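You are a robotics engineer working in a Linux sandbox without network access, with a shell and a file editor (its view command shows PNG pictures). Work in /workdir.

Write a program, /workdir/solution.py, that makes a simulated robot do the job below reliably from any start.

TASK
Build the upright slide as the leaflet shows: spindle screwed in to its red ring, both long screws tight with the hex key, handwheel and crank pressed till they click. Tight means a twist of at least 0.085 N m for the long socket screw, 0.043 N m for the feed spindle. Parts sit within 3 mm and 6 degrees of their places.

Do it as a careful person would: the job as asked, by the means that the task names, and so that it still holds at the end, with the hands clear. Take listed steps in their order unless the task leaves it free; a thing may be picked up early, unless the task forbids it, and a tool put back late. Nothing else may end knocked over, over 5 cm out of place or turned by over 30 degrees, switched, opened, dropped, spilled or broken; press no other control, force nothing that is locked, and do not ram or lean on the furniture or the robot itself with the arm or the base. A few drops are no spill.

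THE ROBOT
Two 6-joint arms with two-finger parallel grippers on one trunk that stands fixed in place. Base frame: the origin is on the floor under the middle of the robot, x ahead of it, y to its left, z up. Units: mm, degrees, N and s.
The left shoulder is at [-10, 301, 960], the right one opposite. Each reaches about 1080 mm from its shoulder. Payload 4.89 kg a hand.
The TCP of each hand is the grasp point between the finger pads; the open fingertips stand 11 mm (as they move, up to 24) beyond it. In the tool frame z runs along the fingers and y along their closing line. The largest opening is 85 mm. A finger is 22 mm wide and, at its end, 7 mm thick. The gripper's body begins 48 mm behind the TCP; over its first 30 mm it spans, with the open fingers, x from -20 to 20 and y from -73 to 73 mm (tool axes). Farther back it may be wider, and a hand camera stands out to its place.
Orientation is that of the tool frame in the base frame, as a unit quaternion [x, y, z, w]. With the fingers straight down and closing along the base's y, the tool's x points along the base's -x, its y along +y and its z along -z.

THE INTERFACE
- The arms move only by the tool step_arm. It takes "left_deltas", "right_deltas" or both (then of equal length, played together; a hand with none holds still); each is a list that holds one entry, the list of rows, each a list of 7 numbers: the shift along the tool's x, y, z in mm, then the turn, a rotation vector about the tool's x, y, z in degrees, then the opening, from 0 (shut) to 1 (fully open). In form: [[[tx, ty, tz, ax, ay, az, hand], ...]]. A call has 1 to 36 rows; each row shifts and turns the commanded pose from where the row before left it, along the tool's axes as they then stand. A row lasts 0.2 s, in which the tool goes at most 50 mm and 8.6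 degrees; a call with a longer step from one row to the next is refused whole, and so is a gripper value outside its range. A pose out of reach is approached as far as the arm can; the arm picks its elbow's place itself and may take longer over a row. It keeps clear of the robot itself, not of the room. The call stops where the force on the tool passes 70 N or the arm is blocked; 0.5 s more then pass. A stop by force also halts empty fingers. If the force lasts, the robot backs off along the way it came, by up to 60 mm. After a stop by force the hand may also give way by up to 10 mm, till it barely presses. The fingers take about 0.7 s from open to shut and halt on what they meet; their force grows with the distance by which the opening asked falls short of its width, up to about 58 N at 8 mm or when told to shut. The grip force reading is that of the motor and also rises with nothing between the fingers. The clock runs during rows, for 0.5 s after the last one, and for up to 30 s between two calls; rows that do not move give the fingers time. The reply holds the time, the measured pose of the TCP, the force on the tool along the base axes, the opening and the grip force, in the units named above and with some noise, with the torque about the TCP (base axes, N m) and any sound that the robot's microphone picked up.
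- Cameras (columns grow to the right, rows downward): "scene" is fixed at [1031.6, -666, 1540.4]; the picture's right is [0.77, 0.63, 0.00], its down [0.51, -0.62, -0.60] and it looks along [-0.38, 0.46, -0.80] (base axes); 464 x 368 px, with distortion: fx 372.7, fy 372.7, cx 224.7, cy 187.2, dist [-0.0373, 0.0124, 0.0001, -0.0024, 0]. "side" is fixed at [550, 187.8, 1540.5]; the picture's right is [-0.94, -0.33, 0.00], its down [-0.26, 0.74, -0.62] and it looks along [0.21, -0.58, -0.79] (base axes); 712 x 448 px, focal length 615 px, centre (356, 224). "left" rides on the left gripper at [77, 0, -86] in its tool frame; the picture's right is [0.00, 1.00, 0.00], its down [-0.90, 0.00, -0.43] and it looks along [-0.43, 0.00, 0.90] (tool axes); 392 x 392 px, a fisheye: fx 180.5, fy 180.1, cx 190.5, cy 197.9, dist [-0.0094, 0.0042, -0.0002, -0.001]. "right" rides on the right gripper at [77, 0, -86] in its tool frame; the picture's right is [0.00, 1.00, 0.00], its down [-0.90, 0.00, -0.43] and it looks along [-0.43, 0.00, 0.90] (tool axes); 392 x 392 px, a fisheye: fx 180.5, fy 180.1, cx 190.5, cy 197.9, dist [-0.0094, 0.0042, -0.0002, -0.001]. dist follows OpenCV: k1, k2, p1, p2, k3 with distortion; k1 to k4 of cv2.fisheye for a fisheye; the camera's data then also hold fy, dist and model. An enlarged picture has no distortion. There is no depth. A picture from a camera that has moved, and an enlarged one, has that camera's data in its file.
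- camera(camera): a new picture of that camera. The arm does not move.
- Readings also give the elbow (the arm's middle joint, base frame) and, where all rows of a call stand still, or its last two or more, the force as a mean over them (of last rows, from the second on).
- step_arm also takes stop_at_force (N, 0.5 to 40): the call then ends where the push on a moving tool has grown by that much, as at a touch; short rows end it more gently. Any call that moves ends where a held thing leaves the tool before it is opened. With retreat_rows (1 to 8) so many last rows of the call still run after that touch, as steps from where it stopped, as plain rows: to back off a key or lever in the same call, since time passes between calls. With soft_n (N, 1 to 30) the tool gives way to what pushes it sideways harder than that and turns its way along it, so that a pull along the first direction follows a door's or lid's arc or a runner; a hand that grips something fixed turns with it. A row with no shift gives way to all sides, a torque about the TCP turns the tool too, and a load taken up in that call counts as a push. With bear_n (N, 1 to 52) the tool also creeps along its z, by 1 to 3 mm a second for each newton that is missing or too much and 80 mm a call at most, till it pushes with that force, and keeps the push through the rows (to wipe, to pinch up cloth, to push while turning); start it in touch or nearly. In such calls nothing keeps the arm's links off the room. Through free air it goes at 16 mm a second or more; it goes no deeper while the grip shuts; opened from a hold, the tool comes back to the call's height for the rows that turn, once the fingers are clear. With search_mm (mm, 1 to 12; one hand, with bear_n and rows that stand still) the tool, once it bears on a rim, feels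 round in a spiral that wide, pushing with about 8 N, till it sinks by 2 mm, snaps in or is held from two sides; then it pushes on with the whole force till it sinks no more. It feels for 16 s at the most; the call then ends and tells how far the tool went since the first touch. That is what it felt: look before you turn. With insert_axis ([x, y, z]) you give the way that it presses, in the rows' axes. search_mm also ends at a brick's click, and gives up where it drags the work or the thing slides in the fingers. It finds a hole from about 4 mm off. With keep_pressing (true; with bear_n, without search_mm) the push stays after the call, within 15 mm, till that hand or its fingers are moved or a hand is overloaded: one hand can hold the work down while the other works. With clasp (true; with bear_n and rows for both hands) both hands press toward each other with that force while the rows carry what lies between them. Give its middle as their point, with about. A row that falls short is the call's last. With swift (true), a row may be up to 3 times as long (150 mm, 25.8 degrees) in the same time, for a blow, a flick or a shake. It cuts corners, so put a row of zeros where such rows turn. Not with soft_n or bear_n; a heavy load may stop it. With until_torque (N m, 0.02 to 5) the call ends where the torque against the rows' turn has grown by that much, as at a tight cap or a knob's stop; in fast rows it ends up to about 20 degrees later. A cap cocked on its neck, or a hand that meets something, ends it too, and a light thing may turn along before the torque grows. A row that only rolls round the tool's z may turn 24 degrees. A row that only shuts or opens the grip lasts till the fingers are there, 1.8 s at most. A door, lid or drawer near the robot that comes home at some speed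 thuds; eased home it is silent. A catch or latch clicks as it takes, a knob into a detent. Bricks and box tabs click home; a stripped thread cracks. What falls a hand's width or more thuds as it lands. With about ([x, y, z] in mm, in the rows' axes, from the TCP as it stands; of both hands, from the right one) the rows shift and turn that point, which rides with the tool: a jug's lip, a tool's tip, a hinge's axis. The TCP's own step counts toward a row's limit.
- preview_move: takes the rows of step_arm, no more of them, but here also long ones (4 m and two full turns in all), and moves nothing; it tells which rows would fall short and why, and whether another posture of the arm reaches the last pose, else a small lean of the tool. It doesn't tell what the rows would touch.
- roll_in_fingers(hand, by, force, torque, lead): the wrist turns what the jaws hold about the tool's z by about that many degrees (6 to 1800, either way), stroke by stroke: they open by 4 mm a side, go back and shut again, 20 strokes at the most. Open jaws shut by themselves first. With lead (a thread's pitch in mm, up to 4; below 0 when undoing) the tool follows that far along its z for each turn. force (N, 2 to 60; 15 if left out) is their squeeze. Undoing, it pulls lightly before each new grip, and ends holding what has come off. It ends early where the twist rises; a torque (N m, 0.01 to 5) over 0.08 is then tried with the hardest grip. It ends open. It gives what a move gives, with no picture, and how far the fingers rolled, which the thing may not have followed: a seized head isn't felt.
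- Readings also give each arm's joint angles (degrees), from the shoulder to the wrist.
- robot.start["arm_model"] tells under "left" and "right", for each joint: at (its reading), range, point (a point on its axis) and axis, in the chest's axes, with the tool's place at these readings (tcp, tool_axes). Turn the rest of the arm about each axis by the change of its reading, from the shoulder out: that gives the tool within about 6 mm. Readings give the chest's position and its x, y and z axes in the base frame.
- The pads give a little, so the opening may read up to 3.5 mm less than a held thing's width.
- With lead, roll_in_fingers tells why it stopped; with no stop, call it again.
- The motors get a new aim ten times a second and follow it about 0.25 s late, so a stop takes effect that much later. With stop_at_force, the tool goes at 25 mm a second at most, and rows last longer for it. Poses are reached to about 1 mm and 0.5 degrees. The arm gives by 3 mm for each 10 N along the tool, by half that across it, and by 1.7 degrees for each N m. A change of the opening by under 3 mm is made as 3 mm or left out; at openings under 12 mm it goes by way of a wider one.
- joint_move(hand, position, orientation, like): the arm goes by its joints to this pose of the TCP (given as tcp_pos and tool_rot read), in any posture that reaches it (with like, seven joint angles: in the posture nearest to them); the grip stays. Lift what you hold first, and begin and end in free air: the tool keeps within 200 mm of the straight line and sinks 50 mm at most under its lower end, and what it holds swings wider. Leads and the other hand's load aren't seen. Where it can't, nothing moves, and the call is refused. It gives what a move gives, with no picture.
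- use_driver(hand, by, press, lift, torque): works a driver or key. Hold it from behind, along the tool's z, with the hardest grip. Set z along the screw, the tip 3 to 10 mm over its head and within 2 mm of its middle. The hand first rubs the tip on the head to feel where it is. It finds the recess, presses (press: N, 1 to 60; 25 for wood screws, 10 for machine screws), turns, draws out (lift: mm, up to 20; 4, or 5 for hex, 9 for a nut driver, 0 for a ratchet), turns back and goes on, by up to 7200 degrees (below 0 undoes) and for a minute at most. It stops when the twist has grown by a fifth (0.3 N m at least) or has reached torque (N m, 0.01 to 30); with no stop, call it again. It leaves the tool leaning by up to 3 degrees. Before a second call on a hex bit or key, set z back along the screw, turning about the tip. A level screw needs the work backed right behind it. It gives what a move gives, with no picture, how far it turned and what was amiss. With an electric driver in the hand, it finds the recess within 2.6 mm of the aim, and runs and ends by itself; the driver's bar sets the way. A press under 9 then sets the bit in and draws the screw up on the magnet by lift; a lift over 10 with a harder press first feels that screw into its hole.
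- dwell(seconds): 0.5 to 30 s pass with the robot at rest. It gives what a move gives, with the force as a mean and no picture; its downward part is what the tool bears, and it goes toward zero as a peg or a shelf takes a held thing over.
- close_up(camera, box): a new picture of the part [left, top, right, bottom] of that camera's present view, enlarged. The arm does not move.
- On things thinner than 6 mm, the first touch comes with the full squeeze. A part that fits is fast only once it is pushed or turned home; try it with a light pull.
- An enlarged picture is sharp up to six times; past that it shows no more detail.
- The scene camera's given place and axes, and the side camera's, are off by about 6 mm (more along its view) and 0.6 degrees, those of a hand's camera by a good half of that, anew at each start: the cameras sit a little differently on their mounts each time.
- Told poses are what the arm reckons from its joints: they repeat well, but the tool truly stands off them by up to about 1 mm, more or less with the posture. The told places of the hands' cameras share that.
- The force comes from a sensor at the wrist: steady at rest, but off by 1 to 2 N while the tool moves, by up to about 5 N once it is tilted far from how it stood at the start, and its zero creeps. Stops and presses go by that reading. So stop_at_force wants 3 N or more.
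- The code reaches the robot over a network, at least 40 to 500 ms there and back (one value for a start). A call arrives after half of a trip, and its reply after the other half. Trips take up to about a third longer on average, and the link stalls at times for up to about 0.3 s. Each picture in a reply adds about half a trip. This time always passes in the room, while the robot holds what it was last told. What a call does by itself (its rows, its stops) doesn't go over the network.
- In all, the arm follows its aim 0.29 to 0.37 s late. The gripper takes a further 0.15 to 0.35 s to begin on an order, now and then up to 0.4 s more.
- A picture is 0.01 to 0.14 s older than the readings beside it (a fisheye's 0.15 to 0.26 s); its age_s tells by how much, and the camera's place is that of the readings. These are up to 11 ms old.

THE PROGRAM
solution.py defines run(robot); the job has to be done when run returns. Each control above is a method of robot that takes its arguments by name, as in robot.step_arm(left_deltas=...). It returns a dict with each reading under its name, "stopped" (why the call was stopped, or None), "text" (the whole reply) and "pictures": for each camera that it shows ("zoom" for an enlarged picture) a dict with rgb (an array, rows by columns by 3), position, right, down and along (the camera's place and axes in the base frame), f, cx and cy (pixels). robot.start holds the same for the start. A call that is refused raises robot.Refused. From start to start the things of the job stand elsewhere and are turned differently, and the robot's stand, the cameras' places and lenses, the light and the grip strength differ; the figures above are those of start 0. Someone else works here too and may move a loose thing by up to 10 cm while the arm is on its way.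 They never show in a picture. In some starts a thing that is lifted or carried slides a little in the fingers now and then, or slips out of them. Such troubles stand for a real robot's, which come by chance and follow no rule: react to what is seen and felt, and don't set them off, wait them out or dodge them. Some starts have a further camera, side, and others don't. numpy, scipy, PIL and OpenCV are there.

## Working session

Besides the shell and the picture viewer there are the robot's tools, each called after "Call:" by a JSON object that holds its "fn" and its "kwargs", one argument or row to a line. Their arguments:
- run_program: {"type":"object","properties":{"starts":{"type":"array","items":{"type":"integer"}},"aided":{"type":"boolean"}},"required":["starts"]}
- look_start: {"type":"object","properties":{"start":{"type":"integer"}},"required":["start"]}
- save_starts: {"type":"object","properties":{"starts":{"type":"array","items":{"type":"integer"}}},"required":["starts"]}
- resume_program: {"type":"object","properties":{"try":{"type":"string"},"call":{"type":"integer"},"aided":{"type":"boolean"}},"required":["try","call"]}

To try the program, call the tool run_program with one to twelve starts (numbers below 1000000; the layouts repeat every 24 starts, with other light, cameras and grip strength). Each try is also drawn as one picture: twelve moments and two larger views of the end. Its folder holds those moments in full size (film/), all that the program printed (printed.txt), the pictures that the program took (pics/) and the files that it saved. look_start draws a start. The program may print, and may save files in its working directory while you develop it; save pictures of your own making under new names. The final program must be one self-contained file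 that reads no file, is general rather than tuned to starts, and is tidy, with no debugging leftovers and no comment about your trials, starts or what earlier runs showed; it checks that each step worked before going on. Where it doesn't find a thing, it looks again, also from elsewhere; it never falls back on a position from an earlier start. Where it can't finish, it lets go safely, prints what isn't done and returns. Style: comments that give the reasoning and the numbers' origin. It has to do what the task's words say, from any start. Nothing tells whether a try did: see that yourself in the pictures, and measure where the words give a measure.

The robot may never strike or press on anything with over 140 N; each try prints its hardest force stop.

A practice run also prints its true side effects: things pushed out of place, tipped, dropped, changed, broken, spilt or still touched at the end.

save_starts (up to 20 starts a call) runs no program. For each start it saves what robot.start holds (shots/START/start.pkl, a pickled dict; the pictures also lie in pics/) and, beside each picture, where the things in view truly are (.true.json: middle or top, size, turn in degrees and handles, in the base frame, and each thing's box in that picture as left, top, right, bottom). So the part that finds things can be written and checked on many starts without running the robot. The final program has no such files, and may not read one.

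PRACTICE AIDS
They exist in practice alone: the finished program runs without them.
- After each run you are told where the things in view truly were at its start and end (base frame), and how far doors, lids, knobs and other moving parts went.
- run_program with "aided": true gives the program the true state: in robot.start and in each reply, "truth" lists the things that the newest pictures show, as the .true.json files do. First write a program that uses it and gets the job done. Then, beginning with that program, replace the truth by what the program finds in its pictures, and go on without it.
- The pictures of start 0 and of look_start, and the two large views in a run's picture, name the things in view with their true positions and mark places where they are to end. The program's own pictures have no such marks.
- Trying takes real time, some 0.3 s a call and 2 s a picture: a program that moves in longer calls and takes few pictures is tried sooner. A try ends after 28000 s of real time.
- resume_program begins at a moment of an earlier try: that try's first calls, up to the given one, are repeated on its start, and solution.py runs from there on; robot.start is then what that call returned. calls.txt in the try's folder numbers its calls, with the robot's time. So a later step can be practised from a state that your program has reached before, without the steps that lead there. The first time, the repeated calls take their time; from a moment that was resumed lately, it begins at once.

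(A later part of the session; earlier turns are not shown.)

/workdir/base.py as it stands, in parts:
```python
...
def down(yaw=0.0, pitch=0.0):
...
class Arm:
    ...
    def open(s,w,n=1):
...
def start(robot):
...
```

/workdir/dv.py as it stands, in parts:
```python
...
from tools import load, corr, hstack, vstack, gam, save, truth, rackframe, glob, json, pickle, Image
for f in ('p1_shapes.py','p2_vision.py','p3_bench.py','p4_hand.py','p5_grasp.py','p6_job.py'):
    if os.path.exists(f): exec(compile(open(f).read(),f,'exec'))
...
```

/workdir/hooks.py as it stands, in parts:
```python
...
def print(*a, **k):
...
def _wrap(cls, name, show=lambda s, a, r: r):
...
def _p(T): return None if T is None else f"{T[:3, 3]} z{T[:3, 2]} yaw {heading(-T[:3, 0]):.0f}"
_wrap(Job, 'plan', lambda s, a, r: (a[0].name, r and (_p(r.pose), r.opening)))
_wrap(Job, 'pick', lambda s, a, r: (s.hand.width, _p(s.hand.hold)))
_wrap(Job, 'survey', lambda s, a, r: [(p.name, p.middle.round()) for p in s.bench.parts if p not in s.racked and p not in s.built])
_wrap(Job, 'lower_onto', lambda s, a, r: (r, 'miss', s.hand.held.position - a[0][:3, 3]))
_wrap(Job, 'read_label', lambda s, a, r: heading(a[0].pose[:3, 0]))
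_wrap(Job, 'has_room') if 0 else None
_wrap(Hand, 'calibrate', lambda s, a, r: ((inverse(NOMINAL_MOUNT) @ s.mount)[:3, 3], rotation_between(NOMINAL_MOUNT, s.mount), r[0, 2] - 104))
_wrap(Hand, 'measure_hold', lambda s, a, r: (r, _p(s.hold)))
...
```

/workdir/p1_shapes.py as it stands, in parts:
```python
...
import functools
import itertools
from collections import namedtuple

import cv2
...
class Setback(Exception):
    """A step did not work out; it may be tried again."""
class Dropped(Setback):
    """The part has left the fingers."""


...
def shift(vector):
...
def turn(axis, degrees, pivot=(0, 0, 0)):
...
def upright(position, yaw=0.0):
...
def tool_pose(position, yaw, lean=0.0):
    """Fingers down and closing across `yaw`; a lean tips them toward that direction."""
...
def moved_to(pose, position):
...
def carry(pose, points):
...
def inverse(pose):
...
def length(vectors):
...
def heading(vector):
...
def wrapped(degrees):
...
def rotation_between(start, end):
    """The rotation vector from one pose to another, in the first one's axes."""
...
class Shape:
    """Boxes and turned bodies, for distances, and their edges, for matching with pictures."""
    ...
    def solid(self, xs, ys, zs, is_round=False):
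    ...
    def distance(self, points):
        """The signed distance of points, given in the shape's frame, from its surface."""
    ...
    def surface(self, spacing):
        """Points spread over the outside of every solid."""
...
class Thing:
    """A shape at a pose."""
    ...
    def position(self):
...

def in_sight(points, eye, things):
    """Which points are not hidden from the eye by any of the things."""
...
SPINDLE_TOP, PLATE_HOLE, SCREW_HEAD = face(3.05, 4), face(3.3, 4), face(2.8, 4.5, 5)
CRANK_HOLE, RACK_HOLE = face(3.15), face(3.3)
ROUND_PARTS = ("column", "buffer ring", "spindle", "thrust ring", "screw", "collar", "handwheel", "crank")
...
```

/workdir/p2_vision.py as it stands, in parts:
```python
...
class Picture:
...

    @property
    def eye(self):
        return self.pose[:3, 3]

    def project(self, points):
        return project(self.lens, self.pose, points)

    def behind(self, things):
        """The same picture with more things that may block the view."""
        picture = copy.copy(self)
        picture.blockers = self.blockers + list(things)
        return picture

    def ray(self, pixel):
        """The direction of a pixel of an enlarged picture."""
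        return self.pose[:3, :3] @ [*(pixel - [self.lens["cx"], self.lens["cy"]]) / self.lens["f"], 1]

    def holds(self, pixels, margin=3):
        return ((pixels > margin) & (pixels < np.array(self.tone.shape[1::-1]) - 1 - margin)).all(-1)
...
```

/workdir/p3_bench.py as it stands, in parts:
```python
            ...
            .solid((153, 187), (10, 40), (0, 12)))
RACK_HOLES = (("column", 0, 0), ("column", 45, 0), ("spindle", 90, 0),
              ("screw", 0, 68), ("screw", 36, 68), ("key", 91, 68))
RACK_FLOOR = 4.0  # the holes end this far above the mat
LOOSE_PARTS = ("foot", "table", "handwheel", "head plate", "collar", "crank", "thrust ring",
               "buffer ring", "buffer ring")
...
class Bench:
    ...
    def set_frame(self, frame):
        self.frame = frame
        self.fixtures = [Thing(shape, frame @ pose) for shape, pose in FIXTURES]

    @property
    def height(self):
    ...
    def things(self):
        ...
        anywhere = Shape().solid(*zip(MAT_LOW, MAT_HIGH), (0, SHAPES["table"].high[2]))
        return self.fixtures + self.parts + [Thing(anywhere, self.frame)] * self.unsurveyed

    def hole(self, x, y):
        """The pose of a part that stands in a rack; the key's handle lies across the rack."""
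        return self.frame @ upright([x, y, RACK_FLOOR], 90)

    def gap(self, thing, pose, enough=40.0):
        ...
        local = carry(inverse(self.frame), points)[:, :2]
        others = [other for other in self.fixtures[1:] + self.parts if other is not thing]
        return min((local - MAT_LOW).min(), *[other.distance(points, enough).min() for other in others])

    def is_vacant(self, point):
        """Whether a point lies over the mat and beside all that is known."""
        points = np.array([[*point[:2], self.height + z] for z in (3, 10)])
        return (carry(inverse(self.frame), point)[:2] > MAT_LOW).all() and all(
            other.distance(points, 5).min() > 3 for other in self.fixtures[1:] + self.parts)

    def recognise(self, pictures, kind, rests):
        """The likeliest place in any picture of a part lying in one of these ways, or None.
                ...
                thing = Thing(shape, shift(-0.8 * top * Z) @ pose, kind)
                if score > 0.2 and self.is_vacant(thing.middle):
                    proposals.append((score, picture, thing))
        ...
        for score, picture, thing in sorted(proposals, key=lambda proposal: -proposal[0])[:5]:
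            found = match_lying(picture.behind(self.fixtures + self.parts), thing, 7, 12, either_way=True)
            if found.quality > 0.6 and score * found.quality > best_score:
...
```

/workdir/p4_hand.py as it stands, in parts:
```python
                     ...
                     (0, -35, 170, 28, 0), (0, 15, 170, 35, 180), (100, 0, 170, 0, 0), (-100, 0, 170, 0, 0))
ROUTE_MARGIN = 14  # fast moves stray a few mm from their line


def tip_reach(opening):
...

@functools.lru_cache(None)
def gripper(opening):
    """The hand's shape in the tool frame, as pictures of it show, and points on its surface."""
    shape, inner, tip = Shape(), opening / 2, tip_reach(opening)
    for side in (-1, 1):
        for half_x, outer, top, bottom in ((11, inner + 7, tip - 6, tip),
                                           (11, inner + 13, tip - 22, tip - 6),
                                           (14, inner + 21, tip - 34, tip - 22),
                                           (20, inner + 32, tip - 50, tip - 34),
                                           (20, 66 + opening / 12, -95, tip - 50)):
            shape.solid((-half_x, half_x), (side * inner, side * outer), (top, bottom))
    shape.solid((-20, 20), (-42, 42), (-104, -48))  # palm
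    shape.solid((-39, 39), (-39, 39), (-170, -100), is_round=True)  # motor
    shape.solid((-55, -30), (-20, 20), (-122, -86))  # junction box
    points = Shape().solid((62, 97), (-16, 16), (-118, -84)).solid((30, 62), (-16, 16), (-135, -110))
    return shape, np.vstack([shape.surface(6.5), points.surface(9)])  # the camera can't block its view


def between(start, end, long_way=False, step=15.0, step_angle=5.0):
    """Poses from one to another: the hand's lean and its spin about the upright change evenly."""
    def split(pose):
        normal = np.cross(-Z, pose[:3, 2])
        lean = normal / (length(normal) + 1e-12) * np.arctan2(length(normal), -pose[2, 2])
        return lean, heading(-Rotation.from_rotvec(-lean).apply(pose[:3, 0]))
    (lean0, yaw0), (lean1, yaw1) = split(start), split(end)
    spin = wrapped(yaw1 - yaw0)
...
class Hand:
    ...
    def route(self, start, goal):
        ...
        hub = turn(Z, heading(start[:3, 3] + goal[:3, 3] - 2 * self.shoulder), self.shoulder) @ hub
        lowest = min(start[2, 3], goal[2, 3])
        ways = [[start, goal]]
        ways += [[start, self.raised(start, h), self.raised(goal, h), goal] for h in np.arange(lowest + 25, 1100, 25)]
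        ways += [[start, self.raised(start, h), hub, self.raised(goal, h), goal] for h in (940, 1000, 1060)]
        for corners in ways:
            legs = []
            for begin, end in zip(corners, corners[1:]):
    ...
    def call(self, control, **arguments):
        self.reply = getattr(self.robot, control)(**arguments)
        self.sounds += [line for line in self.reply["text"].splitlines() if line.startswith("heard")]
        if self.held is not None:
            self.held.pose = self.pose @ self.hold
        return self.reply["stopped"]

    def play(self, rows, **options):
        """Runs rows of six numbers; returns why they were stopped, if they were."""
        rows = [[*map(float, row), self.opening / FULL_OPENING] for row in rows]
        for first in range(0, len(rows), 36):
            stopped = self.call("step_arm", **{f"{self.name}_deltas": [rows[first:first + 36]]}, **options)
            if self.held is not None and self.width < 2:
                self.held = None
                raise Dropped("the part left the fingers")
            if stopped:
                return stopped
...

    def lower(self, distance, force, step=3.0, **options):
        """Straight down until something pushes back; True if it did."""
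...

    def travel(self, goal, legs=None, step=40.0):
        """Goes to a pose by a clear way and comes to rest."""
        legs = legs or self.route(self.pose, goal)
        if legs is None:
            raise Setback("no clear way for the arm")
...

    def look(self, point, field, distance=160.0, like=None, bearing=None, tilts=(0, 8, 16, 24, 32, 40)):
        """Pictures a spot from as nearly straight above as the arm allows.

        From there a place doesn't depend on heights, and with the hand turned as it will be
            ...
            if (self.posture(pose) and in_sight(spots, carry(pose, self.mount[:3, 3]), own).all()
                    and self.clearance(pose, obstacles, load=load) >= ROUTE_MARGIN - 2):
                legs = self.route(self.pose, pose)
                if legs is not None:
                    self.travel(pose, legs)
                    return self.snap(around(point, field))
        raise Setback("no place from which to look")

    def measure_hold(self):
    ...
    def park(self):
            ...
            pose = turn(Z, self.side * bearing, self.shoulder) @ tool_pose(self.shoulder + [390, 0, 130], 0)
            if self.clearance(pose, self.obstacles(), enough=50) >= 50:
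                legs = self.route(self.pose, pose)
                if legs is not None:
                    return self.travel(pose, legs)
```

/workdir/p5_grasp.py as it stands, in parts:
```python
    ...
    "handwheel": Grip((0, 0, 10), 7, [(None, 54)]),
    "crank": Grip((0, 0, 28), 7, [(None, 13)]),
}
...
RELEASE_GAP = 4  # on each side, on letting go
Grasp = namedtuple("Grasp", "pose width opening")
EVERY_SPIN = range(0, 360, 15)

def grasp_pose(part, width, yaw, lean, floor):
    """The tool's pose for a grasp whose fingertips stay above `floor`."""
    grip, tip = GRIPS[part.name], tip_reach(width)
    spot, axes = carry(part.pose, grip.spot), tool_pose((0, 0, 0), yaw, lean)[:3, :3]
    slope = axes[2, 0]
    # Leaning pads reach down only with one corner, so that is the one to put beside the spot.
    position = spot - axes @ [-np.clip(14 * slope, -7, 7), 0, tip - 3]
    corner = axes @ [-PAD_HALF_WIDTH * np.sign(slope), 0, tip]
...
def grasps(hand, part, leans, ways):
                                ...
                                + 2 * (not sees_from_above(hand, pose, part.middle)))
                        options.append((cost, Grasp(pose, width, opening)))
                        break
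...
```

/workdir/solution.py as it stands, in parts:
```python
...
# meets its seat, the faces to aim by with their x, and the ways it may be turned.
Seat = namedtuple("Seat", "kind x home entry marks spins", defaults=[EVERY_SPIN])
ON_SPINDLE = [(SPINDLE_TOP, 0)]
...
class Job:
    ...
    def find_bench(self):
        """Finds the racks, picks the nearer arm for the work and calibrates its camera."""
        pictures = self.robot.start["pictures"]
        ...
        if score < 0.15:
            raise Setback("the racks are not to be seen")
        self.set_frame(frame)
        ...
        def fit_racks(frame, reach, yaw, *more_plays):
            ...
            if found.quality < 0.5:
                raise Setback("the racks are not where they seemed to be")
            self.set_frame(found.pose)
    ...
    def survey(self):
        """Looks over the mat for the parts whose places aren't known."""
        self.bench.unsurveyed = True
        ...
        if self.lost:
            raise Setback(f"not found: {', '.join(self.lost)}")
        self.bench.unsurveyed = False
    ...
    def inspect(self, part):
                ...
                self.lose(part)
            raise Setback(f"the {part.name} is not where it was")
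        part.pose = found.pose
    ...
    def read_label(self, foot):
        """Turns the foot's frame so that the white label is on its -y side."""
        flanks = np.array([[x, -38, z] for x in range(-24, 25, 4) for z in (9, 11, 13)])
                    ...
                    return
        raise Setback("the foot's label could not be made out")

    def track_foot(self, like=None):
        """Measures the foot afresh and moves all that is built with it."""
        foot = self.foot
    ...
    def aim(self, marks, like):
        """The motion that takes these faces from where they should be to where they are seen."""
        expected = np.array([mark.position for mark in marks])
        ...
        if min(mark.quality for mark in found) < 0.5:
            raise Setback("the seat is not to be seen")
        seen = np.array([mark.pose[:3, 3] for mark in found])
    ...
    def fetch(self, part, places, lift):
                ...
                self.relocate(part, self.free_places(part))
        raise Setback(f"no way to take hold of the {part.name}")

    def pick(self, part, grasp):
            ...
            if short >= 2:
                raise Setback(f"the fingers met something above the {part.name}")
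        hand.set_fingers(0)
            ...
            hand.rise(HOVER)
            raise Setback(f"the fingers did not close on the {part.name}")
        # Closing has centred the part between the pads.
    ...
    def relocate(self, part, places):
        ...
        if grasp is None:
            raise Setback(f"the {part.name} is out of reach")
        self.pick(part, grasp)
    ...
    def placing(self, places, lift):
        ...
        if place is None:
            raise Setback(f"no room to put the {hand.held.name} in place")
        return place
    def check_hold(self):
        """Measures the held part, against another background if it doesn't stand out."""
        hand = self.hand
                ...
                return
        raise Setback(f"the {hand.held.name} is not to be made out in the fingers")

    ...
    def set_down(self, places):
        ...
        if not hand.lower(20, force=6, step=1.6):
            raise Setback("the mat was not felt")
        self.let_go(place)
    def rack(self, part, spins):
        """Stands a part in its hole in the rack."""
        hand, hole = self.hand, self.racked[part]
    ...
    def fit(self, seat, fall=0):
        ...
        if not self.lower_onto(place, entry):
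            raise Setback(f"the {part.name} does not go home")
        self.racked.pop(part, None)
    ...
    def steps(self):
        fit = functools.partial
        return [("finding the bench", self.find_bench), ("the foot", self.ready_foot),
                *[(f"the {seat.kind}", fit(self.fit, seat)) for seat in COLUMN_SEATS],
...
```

```bash
cd /workdir && for d in runs/01[2-9]_* runs/020_*; do echo == $d; grep -n "use_driver\|roll_in" $d/calls.txt | cut -c1-200 | head -8; done; cat runs/020_start0/printed.txt | cut -c1-250 | tail -40
```

```text
== runs/012_start0
== runs/013_start0
== runs/014_start0
== runs/015_start0
124:124 254.1 s roll_in_fingers
128:128 316.2 s roll_in_fingers
132:132 353.8 s roll_in_fingers
== runs/016_start0
124:124 254.1 s roll_in_fingers
128:128 316.2 s roll_in_fingers
132:132 353.8 s roll_in_fingers
== runs/017_start0
124:124 254.1 s roll_in_fingers
128:128 316.2 s roll_in_fingers
132:132 353.8 s roll_in_fingers
== runs/018_start0
124:124 254.1 s roll_in_fingers
128:128 316.2 s roll_in_fingers
132:132 353.8 s roll_in_fingers
251:251 551.8 s use_driver
255:255 605.3 s use_driver
259:259 644.2 s use_driver
== runs/019_start0
124:124 254.1 s roll_in_fingers
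128:128 316.2 s roll_in_fingers
132:132 353.8 s roll_in_fingers
== runs/020_start0
== runs/020_start1
== runs/020_start2
== runs/020_start3
begin 18:36:47
at 7.3 [836.4, -299.9, 754.6] z [-0.16  0.05] yaw 57.7 F [0.4, 0.1, 0.5] T [-0.03, 0.05, 0.01] w 85.3 0.0 
grip 10.6 [835.9, -299.6, 754.7] z [-0.26 -0.01] yaw 57.6 F [-1.67, 2.94, 1.57] T [-0.08, 0.38, -0.17] w 76.0 57.8 
lifted 12.7 [836.5, -300.1, 794.8] z [ 0.01 -0.26] yaw 57.7 F [0.72, 0.07, -12.09] T [-0.01, 0.1, -0.01] w 76.0 57.3 
    slide foot [836.0, -301.0, 791.0] 58.0 0 [780.0, 802.0]
down 17.8 [790.2, -419.8, 770.4] z [-0.11  0.  ] yaw -0.1 F [1.1, 0.3, -9.4] T [-0.03, 0.27, -0.03] w 76.0 57.7 stopped in row 9 (righ
end 18:37:07 21.8
```

```bash
cd /workdir && cat runs/018_start0/printed.txt | cut -c1-330 | tail -32; echo; cat runs/019_start0/printed.txt | cut -c1-260 | tail -40
```

```text
    long socket screw [849.0, -280.0, 814.0] -123.0 0 [752.0, 876.0]
    long socket screw [823.0, -322.0, 932.0] -122.0 0 [870.0, 994.0]
   peck (0, 0) 460.0 [821.0, -319.7, 985.2] z [ 1.24 -1.07] yaw -32.2 F [0.4, 0.4, 0.5] T [-0.04, 0.07, 0.02] w 9.6 57.8 
ins 465.0 [821.2, -320.5, 886.5] z [ 1.16 -0.93] yaw -32.2 F [0.5, -0.2, 0.9] T [0.03, 0.07, 0.04] w 9.6 57.6 stopped in row 23 (rig
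    head plate [836.0, -301.0, 856.0] -122.0 0 [848.0, 864.0]
    long socket screw [849.0, -280.0, 814.0] -123.0 0 [752.0, 876.0]
    long socket screw [823.0, -322.0, 818.0] -122.0 0 [756.0, 880.0]
    head plate [836.0, -300.0, 856.0] -123.0 0 [848.0, 864.0]
    long socket screw [849.0, -280.0, 814.0] -123.0 0 [752.0, 876.0]
    long socket screw [823.0, -321.0, 814.0] -130.0 0 [752.0, 876.0]
at 476.8 [776.0, -123.4, 852.2] z [ 0.23 -0.34] yaw 0.3 F [-0.4, -0.1, 0.6] T [0.0, -0.07, 0.04] w 85.3 0.1 
grip 480.1 [776.1, -123.5, 852.5] z [ 0.23 -0.34] yaw 0.3 F [-0.4, 0.04, 0.56] T [0.01, -0.05, 0.04] w 67.9 57.7 
    blue hex key [775.0, -122.0, 952.0] -90.0 1 [898.0, 1006.0]
over 487.9 [848.2, -280.0, 989.6] z [-0.22  0.4 ] yaw 57.7 F [0.1, 0.2, 0.0] T [-0.05, 0.02, 0.02] w 67.9 57.6 
    long socket screw [849.0, -280.0, 814.0] -123.0 0 [752.0, 876.0]
    long socket screw [823.0, -321.0, 814.0] -130.0 0 [752.0, 876.0]
    blue hex key [846.0, -280.0, 934.0] -32.0 2 [880.0, 988.0]
drv 551.8 [848.0, -281.2, 984.0] z [-1.27  1.12] yaw -139.6 F [0.2, 0.9, -1.0] T [-0.14, 0.03, 0.0] w 67.9 57.2  turned: 814.0
    slide foot [836.0, -300.0, 751.0] 58.0 0 [740.0, 762.0]
    long socket screw [849.0, -280.0, 811.0] 154.0 0 [749.0, 873.0]
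    long socket screw [823.0, -321.0, 814.0] -130.0 0 [752.0, 876.0]
    blue hex key [848.0, -281.0, 929.0] 130.0 0 [876.0, 982.0]
drv 605.3 [848.1, -280.0, 981.4] z [-1.35  0.75] yaw -142.3 F [0.4, -0.2, -0.9] T [0.01, 0.06, 0.0] w 67.9 57.1  turned: 782.0
    slide foot [836.0, -300.0, 751.0] 58.0 0 [740.0, 762.0]
    long socket screw [849.0, -280.0, 809.0] 94.0 0 [747.0, 871.0]
    long socket screw [823.0, -321.0, 814.0] -130.0 0 [752.0, 876.0]
    blue hex key [848.0, -280.0, 926.0] 128.0 0 [873.0, 979.0]
drv 644.2 [848.6, -280.3, 974.1] z [-0.74 -1.16] yaw -55.5 F [0.2, 0.3, 1.2] T [-0.08, 0.05, 0.03] w 67.9 57.0 the twist has grown turned: 441.0
    slide foot [836.0, -300.0, 751.0] 58.0 0 [740.0, 762.0]
    long socket screw [849.0, -280.0, 808.0] 1.0 0 [746.0, 870.0]
    long socket screw [823.0, -321.0, 814.0] -130.0 0 [752.0, 876.0]
    blue hex key [848.0, -280.0, 919.0] -145.0 0 [866.0, 972.0]

at 440.1 [652.4, -507.7, 763.0] z [0. 0.] yaw 0.3 F [0.1, 0.5, 0.1] T [-0.07, 0.01, 0.03] w 44.7 0.0 
grip 443.3 [652.4, -507.7, 763.2] z [0.11 0.  ] yaw 0.3 F [0.11, 0.44, 0.41] T [-0.08, 0.01, 0.03] w 25.2 57.5 
above 449.7 [835.5, -300.9, 914.0] z [0.2  0.11] yaw 58.2 F [0.3, 0.2, 0.3] T [-0.04, 0.03, 0.01] w 25.2 57.6 
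ins 452.4 [836.1, -300.5, 886.7] z [0.2  0.11] yaw 58.2 F [-0.2, 0.5, 1.4] T [-0.08, -0.02, 0.02] w 25.2 57.9 stopped in row 9 (righ
    graduated collar [836.0, -301.0, 870.0] 52.0 0 [864.0, 876.0]
    feed spindle [836.0, -301.0, 844.0] -33.0 0 [801.0, 886.0]
at 463.8 [708.9, -440.2, 761.1] z [0. 0.] yaw 87.2 F [1.1, 0.0, 0.4] T [-0.02, 0.15, 0.03] w 75.1 0.1 
grip 467.1 [709.0, -440.2, 761.2] z [ 0.16 -0.  ] yaw 87.2 F [0.86, -0.21, 0.4] T [0.01, 0.12, 0.05] w 53.9 57.0 
above 477.7 [835.2, -300.7, 911.2] z [ 0.16 -0.04] yaw -121.7 F [0.5, 0.4, -1.8] T [-0.08, 0.07, 0.02] w 53.9 56.8 
ins 479.3 [835.8, -300.6, 905.1] z [ 0.16 -0.04] yaw -121.7 F [0.4, 0.2, -1.3] T [-0.02, 0.05, 0.01] w 53.9 57.3 stopped in row 5 (righ
    slide handwheel [835.0, -301.0, 892.0] -122.0 1 [884.0, 901.0]
bear 481.4 [835.9, -300.2, 899.2] z [0.1  0.06] yaw -121.7 F [-1.22, 0.32, 7.53] T [0.02, 0.16, 0.01] w 53.9 57.1 
    slide handwheel [836.0, -301.0, 886.0] -122.0 1 [878.0, 895.0]
bear 483.4 [836.8, -300.4, 898.5] z [0.1  0.06] yaw -122.3 F [-1.31, -0.09, 20.45] T [0.02, 0.03, 0.02] w 53.9 57.2 
    slide handwheel [836.0, -301.0, 886.0] -123.0 0 [878.0, 894.0]
bear 485.4 [837.2, -300.1, 882.8] z [0.2  0.11] yaw -122.1 F [-0.88, -0.11, 25.38] T [-0.09, 0.08, 0.04] w 53.6 56.4 
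    slide handwheel [836.0, -301.0, 886.0] -123.0 0 [878.0, 894.0]
bear 487.5 [836.5, -300.6, 859.4] z [ 0.07 -0.36] yaw -122.0 F [-2.53, -0.4, 29.21] T [-0.16, 0.67, 0.03] w 53.9 49.7  heard: snap
    slide handwheel [836.0, -301.0, 885.0] -125.0 0 [877.0, 893.0]
    slide foot [836.0, -300.0, 751.0] 58.0 0 [740.0, 762.0]
    graduated collar [836.0, -301.0, 870.0] 52.0 0 [864.0, 876.0]
    feed spindle [836.0, -301.0, 844.0] -33.0 0 [801.0, 886.0]
    slide handwheel [836.0, -301.0, 885.0] -125.0 0 [877.0, 893.0]
at 502.2 [622.7, -189.2, 765.1] z [-12.31   8.03] yaw -33.0 F [-0.5, 0.7, -0.1] T [-0.09, -0.08, 0.04] w 30.4 0.0 
grip 504.9 [622.8, -189.3, 765.1] z [-12.31   8.03] yaw -33.0 F [-0.52, 0.8, -0.06] T [-0.13, -0.07, 0.05] w 12.8 58.1 
    crank handle [612.0, -182.0, 946.0] 57.0 90 [939.0, 952.0]
above 512.8 [807.5, -312.2, 927.0] z [ 53.42 -14.26] yaw -14.2 F [1.0, -1.5, 1.8] T [0.09, 0.31, 0.18] w 12.8 57.4 
    crank handle [826.0, -318.0, 917.0] 73.0 0 [899.0, 935.0]
ins 515.7 [806.9, -311.7, 914.3] z [ 53.56 -14.09] yaw -14.9 F [1.3, -1.3, 3.6] T [0.13, 0.36, 0.2] w 12.8 57.0 stopped in row 10 (rig
    crank handle [826.0, -317.0, 904.0] 73.0 0 [886.0, 922.0]
```

View /workdir/start0/pics/000_side.png

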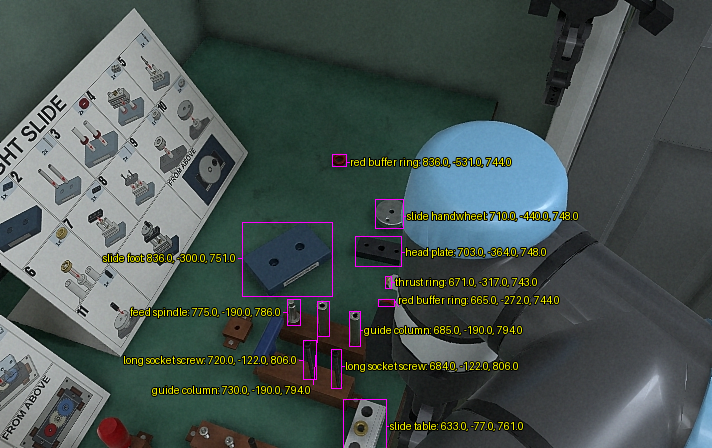

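```bash
cd /workdir && python3 - <<'EOF'
s=open('p4_hand.py').read()
a=s.index('@functools.lru_cache(None)\ndef gripper'); b=s.index('def between')
s=s[:a]+'''@functools.lru_cache(None)
def gripper(opening):
    """The hand's shape in the tool frame, as pictures of it show, and points on its surface."""
    shape, inner, tip = Shape(), opening / 2, tip_reach(opening)
    # Each finger's outer flank runs from its tip over a knuckle to a knee beside the palm.
    knee, knee_y = -61 - 0.28 * opening, 62 + opening / 12
    flank = [knee, tip - 51, tip - 18, tip - 6], [knee_y, inner + 32, inner + 13, inner + 7]
    levels = [*(tip - np.array([0, 6, 14, 22, 30, 38, 46, 55, 64, 74])), -97]
    for side in (-1, 1):
        for bottom, top in zip(levels, levels[1:]):
            outer, half_x = np.interp([top, bottom], *flank).max(), 11 + 3 * (top < tip - 23)
            shape.solid((-half_x, half_x), (side * inner, side * outer), (top, bottom))
        shape.solid((-20, 20), (side * inner, side * (inner + 14)), (-70, tip - 37))  # inner link
    shape.solid((-20, 20), (-42, 42), (-104, -55))  # palm
    shape.solid((-39, 39), (-39, 39), (-170, -100), is_round=True)  # motor
    shape.solid((-55, -30), (-20, 20), (-122, -86))  # junction box
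    # The camera and its bracket take up room, but can't block the camera's own view.
    camera = Shape().solid((62, 97), (-16, 16), (-118, -84)).solid((30, 62), (-16, 16), (-135, -110))
    points = np.vstack([shape.surface(7.5), camera.surface(9)])
    # Points where two solids meet lie inside the whole.
    inside = np.all([shape.distance(points + 0.5 * side * axis) < 0.1 for axis in (X, Y, Z) for side in (-1, 1)], 0)
    return shape, np.unique(points[~inside].round(1), axis=0)


'''+s[b:]
open('p4_hand.py','w').write(s)
EOF
python3 - <<'EOF'
from dv import *
for w in (0,25,85):
    t=time.time(); s,p=gripper(w); print(w,len(p),time.time()-t)
EOF
timeout 550 python3 dbg1.py
```

```text
0 1789 0.06310153007507324
25 1988 0.06026148796081543
85 1924 0.05441427230834961
3 crank rack [140. -13.   6.] dist 810.0 956.0 axis-radial 40
     0 13 (np.float64(-1.2), 'key', 59)     15 13 (np.float64(-1.1), 'key', -121)     -15 13 (np.float64(-1.1), 'key', 59)     25 13 (np.float64(2.1), 'key', -121)     -25 13 (np.float64(2.1), 'key', 59)     35 13 (np.float64(-5.2), 0, 59)     -35 13 (np.float64(-5.2), 0, -121)     45 13 (np.float64(-7.1), 0, 59)     -45 13 (np.float64(-7.1), 0, -121)
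5 crank rack [ 52. 127.   6.] dist 790.0 804.0 axis-radial 152
     0 13 (np.float64(-7.4), 2, -177)     15 13 (np.float64(-6.4), 2, -177)     -15 13 (np.float64(-6.4), 2, 3)     25 13 (np.float64(-6.6), 2, -177)     -25 13 (np.float64(-6.6), 2, 3)     35 13 (np.float64(-7.9), 2, 3)     -35 13 (np.float64(-7.9), 2, -177)     45 13 (np.float64(-7.8), 2, 3)     -45 13 (np.float64(-7.8), 2, -177)
12 buffer ring rack [184.  98.   4.] dist 1005.0 998.0 axis-radial -55
     25 24 (np.float64(-2.3), 'spindle', 50)     -25 24 (np.float64(0.9), 'key', 230)     35 24 (np.float64(-0.6), 'key', 70)     -35 24 (np.float64(-0.6), 'key', 250)     45 24 (np.float64(8.4), 'key', 80)     -45 24 (np.float64(8.4), 'key', 260)
12 thrust ring rack [134. 134.   4.] dist 976.0 938.0 axis-radial 37
     15 20 (np.float64(-4.7), 'key', 50)     -15 20 (np.float64(-5.1), 'key', 230)     25 20 (np.float64(-3.7), 'key', 80)     -25 20 (np.float64(-3.7), 'key', 260)     35 20 (np.float64(-3.5), 'key', 70)     -35 20 (np.float64(-3.9), 'key', 250)     45 20 (np.float64(-4.5), 'key', 90)     -45 20 (np.float64(-4.5), 'key', 270)
15 thrust ring rack [129. 126.   4.] dist 946.0 958.0 axis-radial -82
     15 20 (np.float64(-2.5), 'key', 40)     -15 20 (np.float64(-4.9), 'key', 260)     25 20 (np.float64(-3.7), 'key', 90)     -25 20 (np.float64(-3.7), 'key', 250)     35 20 (np.float64(-4.0), 'key', 90)     -35 20 (np.float64(-4.0), 'key', 270)     45 20 (np.float64(-4.2), 'key', 90)     -45 20 (np.float64(-4.2), 'key', 270)
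15 crank rack [235.  22.   6.] dist 1006.0 1101.0 axis-radial -119

18 crank rack [242. -36.   6.] dist 1011.0 1111.0 axis-radial 39
     35 13 (14, 0, 56)     -35 13 (14, 0, -124)     45 13 (np.float64(9.3), 'foot', 56)     -45 13 (14, 0, -124)
18 head plate rack [  29. -420.    8.] dist 759.0 1197.0 axis-radial -6
     0 32 (np.float64(-47.5), 5, -13)     0 76 (np.float64(-47.7), 5, 77)     15 32 (np.float64(-53.2), 5, -13)     15 76 (np.float64(-5.7), 5, -103)     -15 32 (np.float64(-47.9), 5, -13)     -15 76 (np.float64(-5.7), 5, 77)     25 32 (np.float64(-62.1), 5, -13)     25 76 (14, 0, -103)     -25 32 (np.float64(-42.1), 5, -13)     -25 76 (14, 0, 77)     35 32 (np.float64(-55.3), 5, -13)     35 76 (14, 0, -103)     -35 76 (14, 0, 77)     45 32 (np.float64(-50.1), 5, -13)     45 76 (np.float64(5.0), 'buffer ring', -103)     -45 76 (14, 0, 77)
19 head plate rack [  74. -411.    8.] dist 704.0 1156.0 axis-radial 128
     0 32 (np.float64(-30.1), 5, -59)     0 76 (np.float64(-30.6), 5, 211)     15 32 (np.float64(0.7), 5, -59)     15 76 (np.float64(-0.5), 5, 211)     -15 32 (np.float64(0.7), 5, -239)     -15 76 (np.float64(-0.5), 5, 31)     25 32 (14, 0, -59)     25 76 (14, 0, 211)     -25 32 (14, 0, -239)     -25 76 (14, 0, 31)     35 32 (14, 0, -59)     35 76 (np.float64(10.2), 'foot', 211)     -35 32 (14, 0, -239)     -35 76 (14, 0, 31)     45 32 (14, 0, -59)     45 76 (np.float64(-1.7), 'foot', 211)     -45 32 (14, 0, -239)     -45 76 (14, 0, 31)
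23 head plate rack [  38. -387.    8.] dist 665.0 1115.0 axis-radial -23
     0 32 (np.float64(-20.6), 5, -28)     0 76 (np.float64(-20.1), 5, 62)     15 32 (np.float64(-23.8), 5, -28)     15 76 (14, 0, -118)     -15 32 (np.float64(-23.8), 5, 152)     -15 76 (14, 0, 62)     25 32 (np.float64(-10.5), 5, -28)     25 76 (14, 0, -118)     -25 32 (np.float64(-10.5), 5, 152)     -25 76 (14, 0, 62)     35 32 (np.float64(3.7), 5, -28)     35 76 (14, 0, -118)     -35 32 (np.float64(3.7), 5, 152)     -35 76 (14, 0, 62)     45 32 (14, 0, -28)     45 76 (14, 0, -118)     -45 32 (np.float64(-45.2), 4, -28)     -45 76 (14, 0, 62)
8 table rack [ 210. -103.   21.] dist 962.0 1118.0 axis-radial -115
     15 76 (14, 0, -11)     -15 76 (14, 0, -191)     25 76 (14, 0, -11)     -25 76 (14, 0, -191)     35 34 (14, 0, 79)     35 76 (14, 0, -11)     -35 34 (14, 0, -101)     -35 76 (14, 0, -191)     45 34 (14, 0, 79)     45 76 (14, 0, -11)     -45 34 (14, 0, -101)     -45 76 (14, 0, -191)
```

```bash
cd /workdir && cp -r p1_shapes.py p2_vision.py p3_bench.py p4_hand.py p5_grasp.py p6_job.py tmp/ && python3 - <<'EOF'
import re
def sub(f,a,b,n=1):
    s=open(f).read(); assert s.count(a)>=1,(f,a); open(f,'w').write(s.replace(a,b) if n==0 else s.replace(a,b,n))
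# bench: holes
sub('p3_bench.py','''    def hole(self, x, y):
        """The pose of a part that stands in a rack; the key's handle lies across the rack."""
        return self.frame @ upright([x, y, RACK_FLOOR], 90)
''','''    @property
    def known(self):
        return self.fixtures + self.parts

    def holes(self, kind):
        """The poses of such parts in the racks; the key's handle lies across its rack."""
        return [self.frame @ upright([x, y, RACK_FLOOR], 90) for x, y in RACK_HOLES.get(kind, ())]

    def is_racked(self, part):
        return any(length(part.position - hole[:3, 3]) < 6 for hole in self.holes(part.name))

    def free_hole(self, part):
        return next(hole for hole in self.holes(part.name)
                    if all(other is part or length(other.position - hole[:3, 3]) > 6 for other in self.parts))

    def fill_racks(self):
        self.parts = [Thing(SHAPES[kind], hole, kind) for kind in RACK_HOLES for hole in self.holes(kind)]
''')
sub('p3_bench.py','''RACK_HOLES = (("column", 0, 0), ("column", 45, 0), ("spindle", 90, 0),
              ("screw", 0, 68), ("screw", 36, 68), ("key", 91, 68))
RACK_FLOOR = 4.0  # the holes end this far above the mat
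''','''RACK_HOLES = {"column": [(0, 0), (45, 0)], "spindle": [(90, 0)], "screw": [(0, 68), (36, 68)], "key": [(91, 68)]}
RACK_MOUTHS = {"column": face(7.3), "spindle": face(5.3), "screw": face(3.3), "key": face(3.3)}
RACK_FLOOR, RACK_DEPTH = 4.0, 32.0  # the holes end this far above the mat and are this deep
''')
sub('p1_shapes.py','CRANK_HOLE, RACK_HOLE = face(3.15), face(3.3)','CRANK_HOLE = face(3.15)')
sub('p3_bench.py','return self.fixtures + self.parts + [Thing(anywhere','return self.known + [Thing(anywhere')
sub('p3_bench.py','picture.behind(self.fixtures + self.parts)','picture.behind(self.known)')
sub('p3_bench.py','for other in self.fixtures[1:] + self.parts','for other in self.known[1:]',0)
sub('p3_bench.py','''    def is_vacant(self, point):
        """Whether a point lies over the mat and beside all that is known."""
        points = np.array([[*point[:2], self.height + z] for z in (3, 10)])
        return (carry(inverse(self.frame), point)[:2] > MAT_LOW).all() and all(
            other.distance(points, 5).min() > 3 for other in self.known[1:])
''','''    def room(self, spots, beside=None):
        """How far points on the mat are from its near edges and from all known things, up to 120."""
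        points = np.stack([spots * [1, 1, 0] + (self.height + z) * Z for z in (3, 10)])
        gaps = [other.distance(points, 120).min(0) for other in self.known[1:] if other is not beside]
        return np.min([*gaps, (carry(inverse(self.frame), spots)[..., :2] - MAT_LOW).min(-1)], 0)
''')
sub('p3_bench.py','self.is_vacant(thing.middle)','self.room(thing.middle) > 3')
# hand: minimum height of ways, refusals
sub('p4_hand.py','''        lowest = min(start[2, 3], goal[2, 3])
        ways = [[start, goal]]
        ways += [[start, self.raised(start, h), self.raised(goal, h), goal] for h in np.arange(lowest + 25, 1100, 25)]
        ways += [[start, self.raised(start, h), hub, self.raised(goal, h), goal] for h in (940, 1000, 1060)]
        for corners in ways:
''','''
        def over(pose, height):
            # Loose parts may have been moved, so all but short ways pass over the tallest of them.
            points = np.vstack([gripper(round(self.width))[1], *[load] * (load is not None)])
            lacking = self.bench.height + CRUISING_HEIGHT - carry(pose, points)[:, 2].min()
            is_far = length((goal - start)[:2, 3]) > 25
            return self.raised(pose, max(height, pose[2, 3] + lacking * is_far))

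        heights = np.arange(min(start[2, 3], goal[2, 3], 1090), 1100, 25)
        ways = [(height, []) for height in heights] + [(height, [hub]) for height in (940, 1000, 1060)]
        for height, detour in ways:
            corners = [start, over(start, height), *detour, over(goal, height), goal]
''')
sub('p4_hand.py','ROUTE_MARGIN = 14  # fast moves stray a few mm from their line\n','ROUTE_MARGIN = 14  # fast moves stray a few mm from their line\nCRUISING_HEIGHT = 50  # the table, the tallest loose part, is 42 high\n')
sub('p4_hand.py','''        self.reply = getattr(self.robot, control)(**arguments)
''','''        try:
            self.reply = getattr(self.robot, control)(**arguments)
        except self.robot.Refused as refusal:
            raise Setback(f"{control} was refused: {refusal}") from None
''')
sub('p4_hand.py','''            self.held.pose = self.pose @ self.hold
        return self.reply["stopped"]
''','''            self.held.pose = self.pose @ self.hold
            if self.width < 2:
                part, self.held = self.held, None
                raise Dropped(part)
        return self.reply["stopped"]
''')
sub('p4_hand.py','''            if self.held is not None and self.width < 2:
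                self.held = None
                raise Dropped("the part left the fingers")
''','')
sub('p1_shapes.py','''    """The part has left the fingers."""
''','''    """A part has left the fingers."""

    def __init__(self, part):
        super().__init__(f"the {part.name} left the fingers")
        self.part = part
''')
# grasps
sub('p5_grasp.py','"crank": Grip((0, 0, 28), 7, [(None, 13)]),','"crank": Grip((0, 0, 28), 7, [(None, 13), (Z, 36)]),')
sub('p5_grasp.py','''def grasp_pose(part, width, yaw, lean, floor):
    """The tool's pose for a grasp whose fingertips stay above `floor`."""
    grip, tip = GRIPS[part.name], tip_reach(width)
    spot, axes = carry(part.pose, grip.spot), tool_pose((0, 0, 0), yaw, lean)[:3, :3]
''','''def grasp_pose(part, width, yaw, lean, floor):
    """The tool's pose for a grasp whose fingertips stay above `floor`."""
    grip, tip = GRIPS[part.name], tip_reach(width)
    spot, axes = carry(part.pose, grip.spot), tool_pose((0, 0, 0), yaw, lean)[:3, :3]
    closing = axes[:, 1] if part.pose[2, 2] < 0.9 else 0 * Y
    spot += closing * (closing @ (part.middle - spot))
''')
sub('p5_grasp.py','Grasp = namedtuple("Grasp", "pose width opening")','Grasp = namedtuple("Grasp", "pose width opening hold")')
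sub('p5_grasp.py','Grasp(pose, width, opening)','Grasp(pose, width, opening, inverse(pose) @ part.pose)')
EOF
cat > p6_job.py <<'EOF'


# ------------------------------------------------------------------------------------ finding

class Lookout:
    """Keeps what is known of the bench up to date."""

    def __init__(self, robot):
        self.robot, self.bench = robot, Bench()
        self.hands = [Hand(robot, name, self.bench) for name in ("left", "right")]
        self.hands[0].other, self.hands[1].other = self.hands[::-1]
        self.hand = None  # the one that works
        self.built = []  # the foot and what has been fitted
        self.lost = []  # the kinds of part whose places aren't known
        self.setbacks = 0

    def named(self, kind):
        return [part for part in self.bench.parts if part.name == kind]

    @property
    def foot(self):
        return self.named("foot")[0]

    def find_bench(self):
        """Finds the racks, picks the nearer arm for the work and calibrates its camera."""
        pictures, bench = self.robot.start["pictures"], self.bench
        if self.setbacks:
            for hand in self.hands:
                hand.draw_in()
            pictures = {name: self.robot.camera(camera=name)["pictures"][name] for name in pictures}
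        score, frame = rack_guesses([Picture(data) for data in pictures.values()])[0]
        if score < 0.15:
            raise Setback("the racks are not to be seen")
        bench.set_frame(frame)
        middle = carry(frame, [*(MAT_LOW + MAT_HIGH) / 2, 0])
        hand = self.hand = min(self.hands, key=lambda hand: length(hand.shoulder - middle))
        hand.other.park()
        hand.set_fingers(0)
        picture = hand.look(Thing(RACKS, frame).middle, 230, 270)

        def fit_racks(frame, reach, yaw, *more_plays):
            racks = Thing(RACKS, frame)
            plays = flat_play(racks.middle, reach, yaw) + list(more_plays)
            found = match(picture.behind(bench.parts), racks, plays)
            if found.quality < 0.5:
                raise Setback("the racks are not where they seemed to be")
            bench.set_frame(found.pose)

        fit_racks(frame, 30, 6, Play(Z, 8))
        top = SHAPES["column"].high[2]
        tops = hand.calibrate(np.array([column.position + top * Z for column in self.named("column")]))
        picture.pose = picture.tool @ hand.mount
        fit_racks(shift((tops[0, 2] - top - RACK_FLOOR - bench.height) * Z) @ bench.frame, 8, 2)
        self.lost = list(LOOSE_PARTS)

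    def overview(self):
        """Pictures that cover the mat; after a setback they are taken from other places."""
        self.bench.unsurveyed = True
        if self.hand.held is None:
            self.hand.set_fingers(0)
        aside = 40 * upright((0, 0, 0), 140 * self.setbacks)[:3, 0] * (self.setbacks > 0)
        pictures = []
        for row, y in enumerate((60, -170, -400)):
            for x in (10, 190)[::(-1) ** row]:
                pose = self.hand.view(carry(self.bench.frame, aside + [x, y, 0]), 290, 320)
                if pose is not None:
                    self.hand.travel(pose)
                    pictures.append(self.hand.snap(around(carry(self.bench.frame, aside + [x, y, 0]), 290)))
        return pictures

    def survey(self):
        """Looks over the mat for the parts whose places aren't known."""
        pictures = self.overview()
        for kind in list(self.lost):
            part = self.bench.recognise(pictures, kind, [resting(kind, 90 * (kind == "crank"))])
            if part is not None:
                self.bench.parts.append(part)
                self.lost.remove(kind)
        if self.lost:
            raise Setback(f"not found: {', '.join(self.lost)}")
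        self.bench.unsurveyed = False

    def lose(self, part):
        self.bench.parts.remove(part)
        self.lost.append(part.name)

    def inspect(self, part):
        """Measures a part that is not yet fitted from straight above."""
        top = part.middle + (part.corners()[:, 2].max() - part.middle[2]) * Z
        field = 2 * length(part.corners()[:, :2] - top[:2]).max() + 20
        picture = self.hand.look(top, field, max(160, 1.45 * field)).behind(self.bench.known)
        if self.bench.is_racked(part):
            plays = [Play(Z, 12, part.position)] * (part.name == "key")
            found = match(picture, part, plays + [Play(axis, 3.5, part.position) for axis in (X, Y)])
        else:
            found = match_lying(picture, part, 9, 8, either_way=part.name == "table")
        if found.quality < 0.6:
            if not self.bench.is_racked(part):
                self.lose(part)
            raise Setback(f"the {part.name} is not where it was")
        part.pose = found.pose
        if part.name == "handwheel":
            hole = shift([CRANK_OFFSET, 0, part.shape.high[2]])
            spin = max(range(0, 360, 3),
                       key=lambda spin: edge_fit(picture, Thing(CRANK_HOLE, part.pose @ turn(Z, spin) @ hole)))
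            part.pose = part.pose @ turn(Z, spin)
            part.pose = match(picture, part, [Play(Z, 3, part.position)]).pose

    def read_label(self, foot):
        """Turns the foot's frame so that the white label is on its -y side."""
        flanks = np.array([[x, -38, z] for x in range(-24, 25, 4) for z in (9, 11, 13)])
        nearer_first = sorted((foot.pose, foot.pose @ turn(Z, 180)),
                              key=lambda pose: length(carry(pose, -38 * Y) - self.hand.shoulder))
        for pose in nearer_first:
            points = carry(pose, flanks)
            try:
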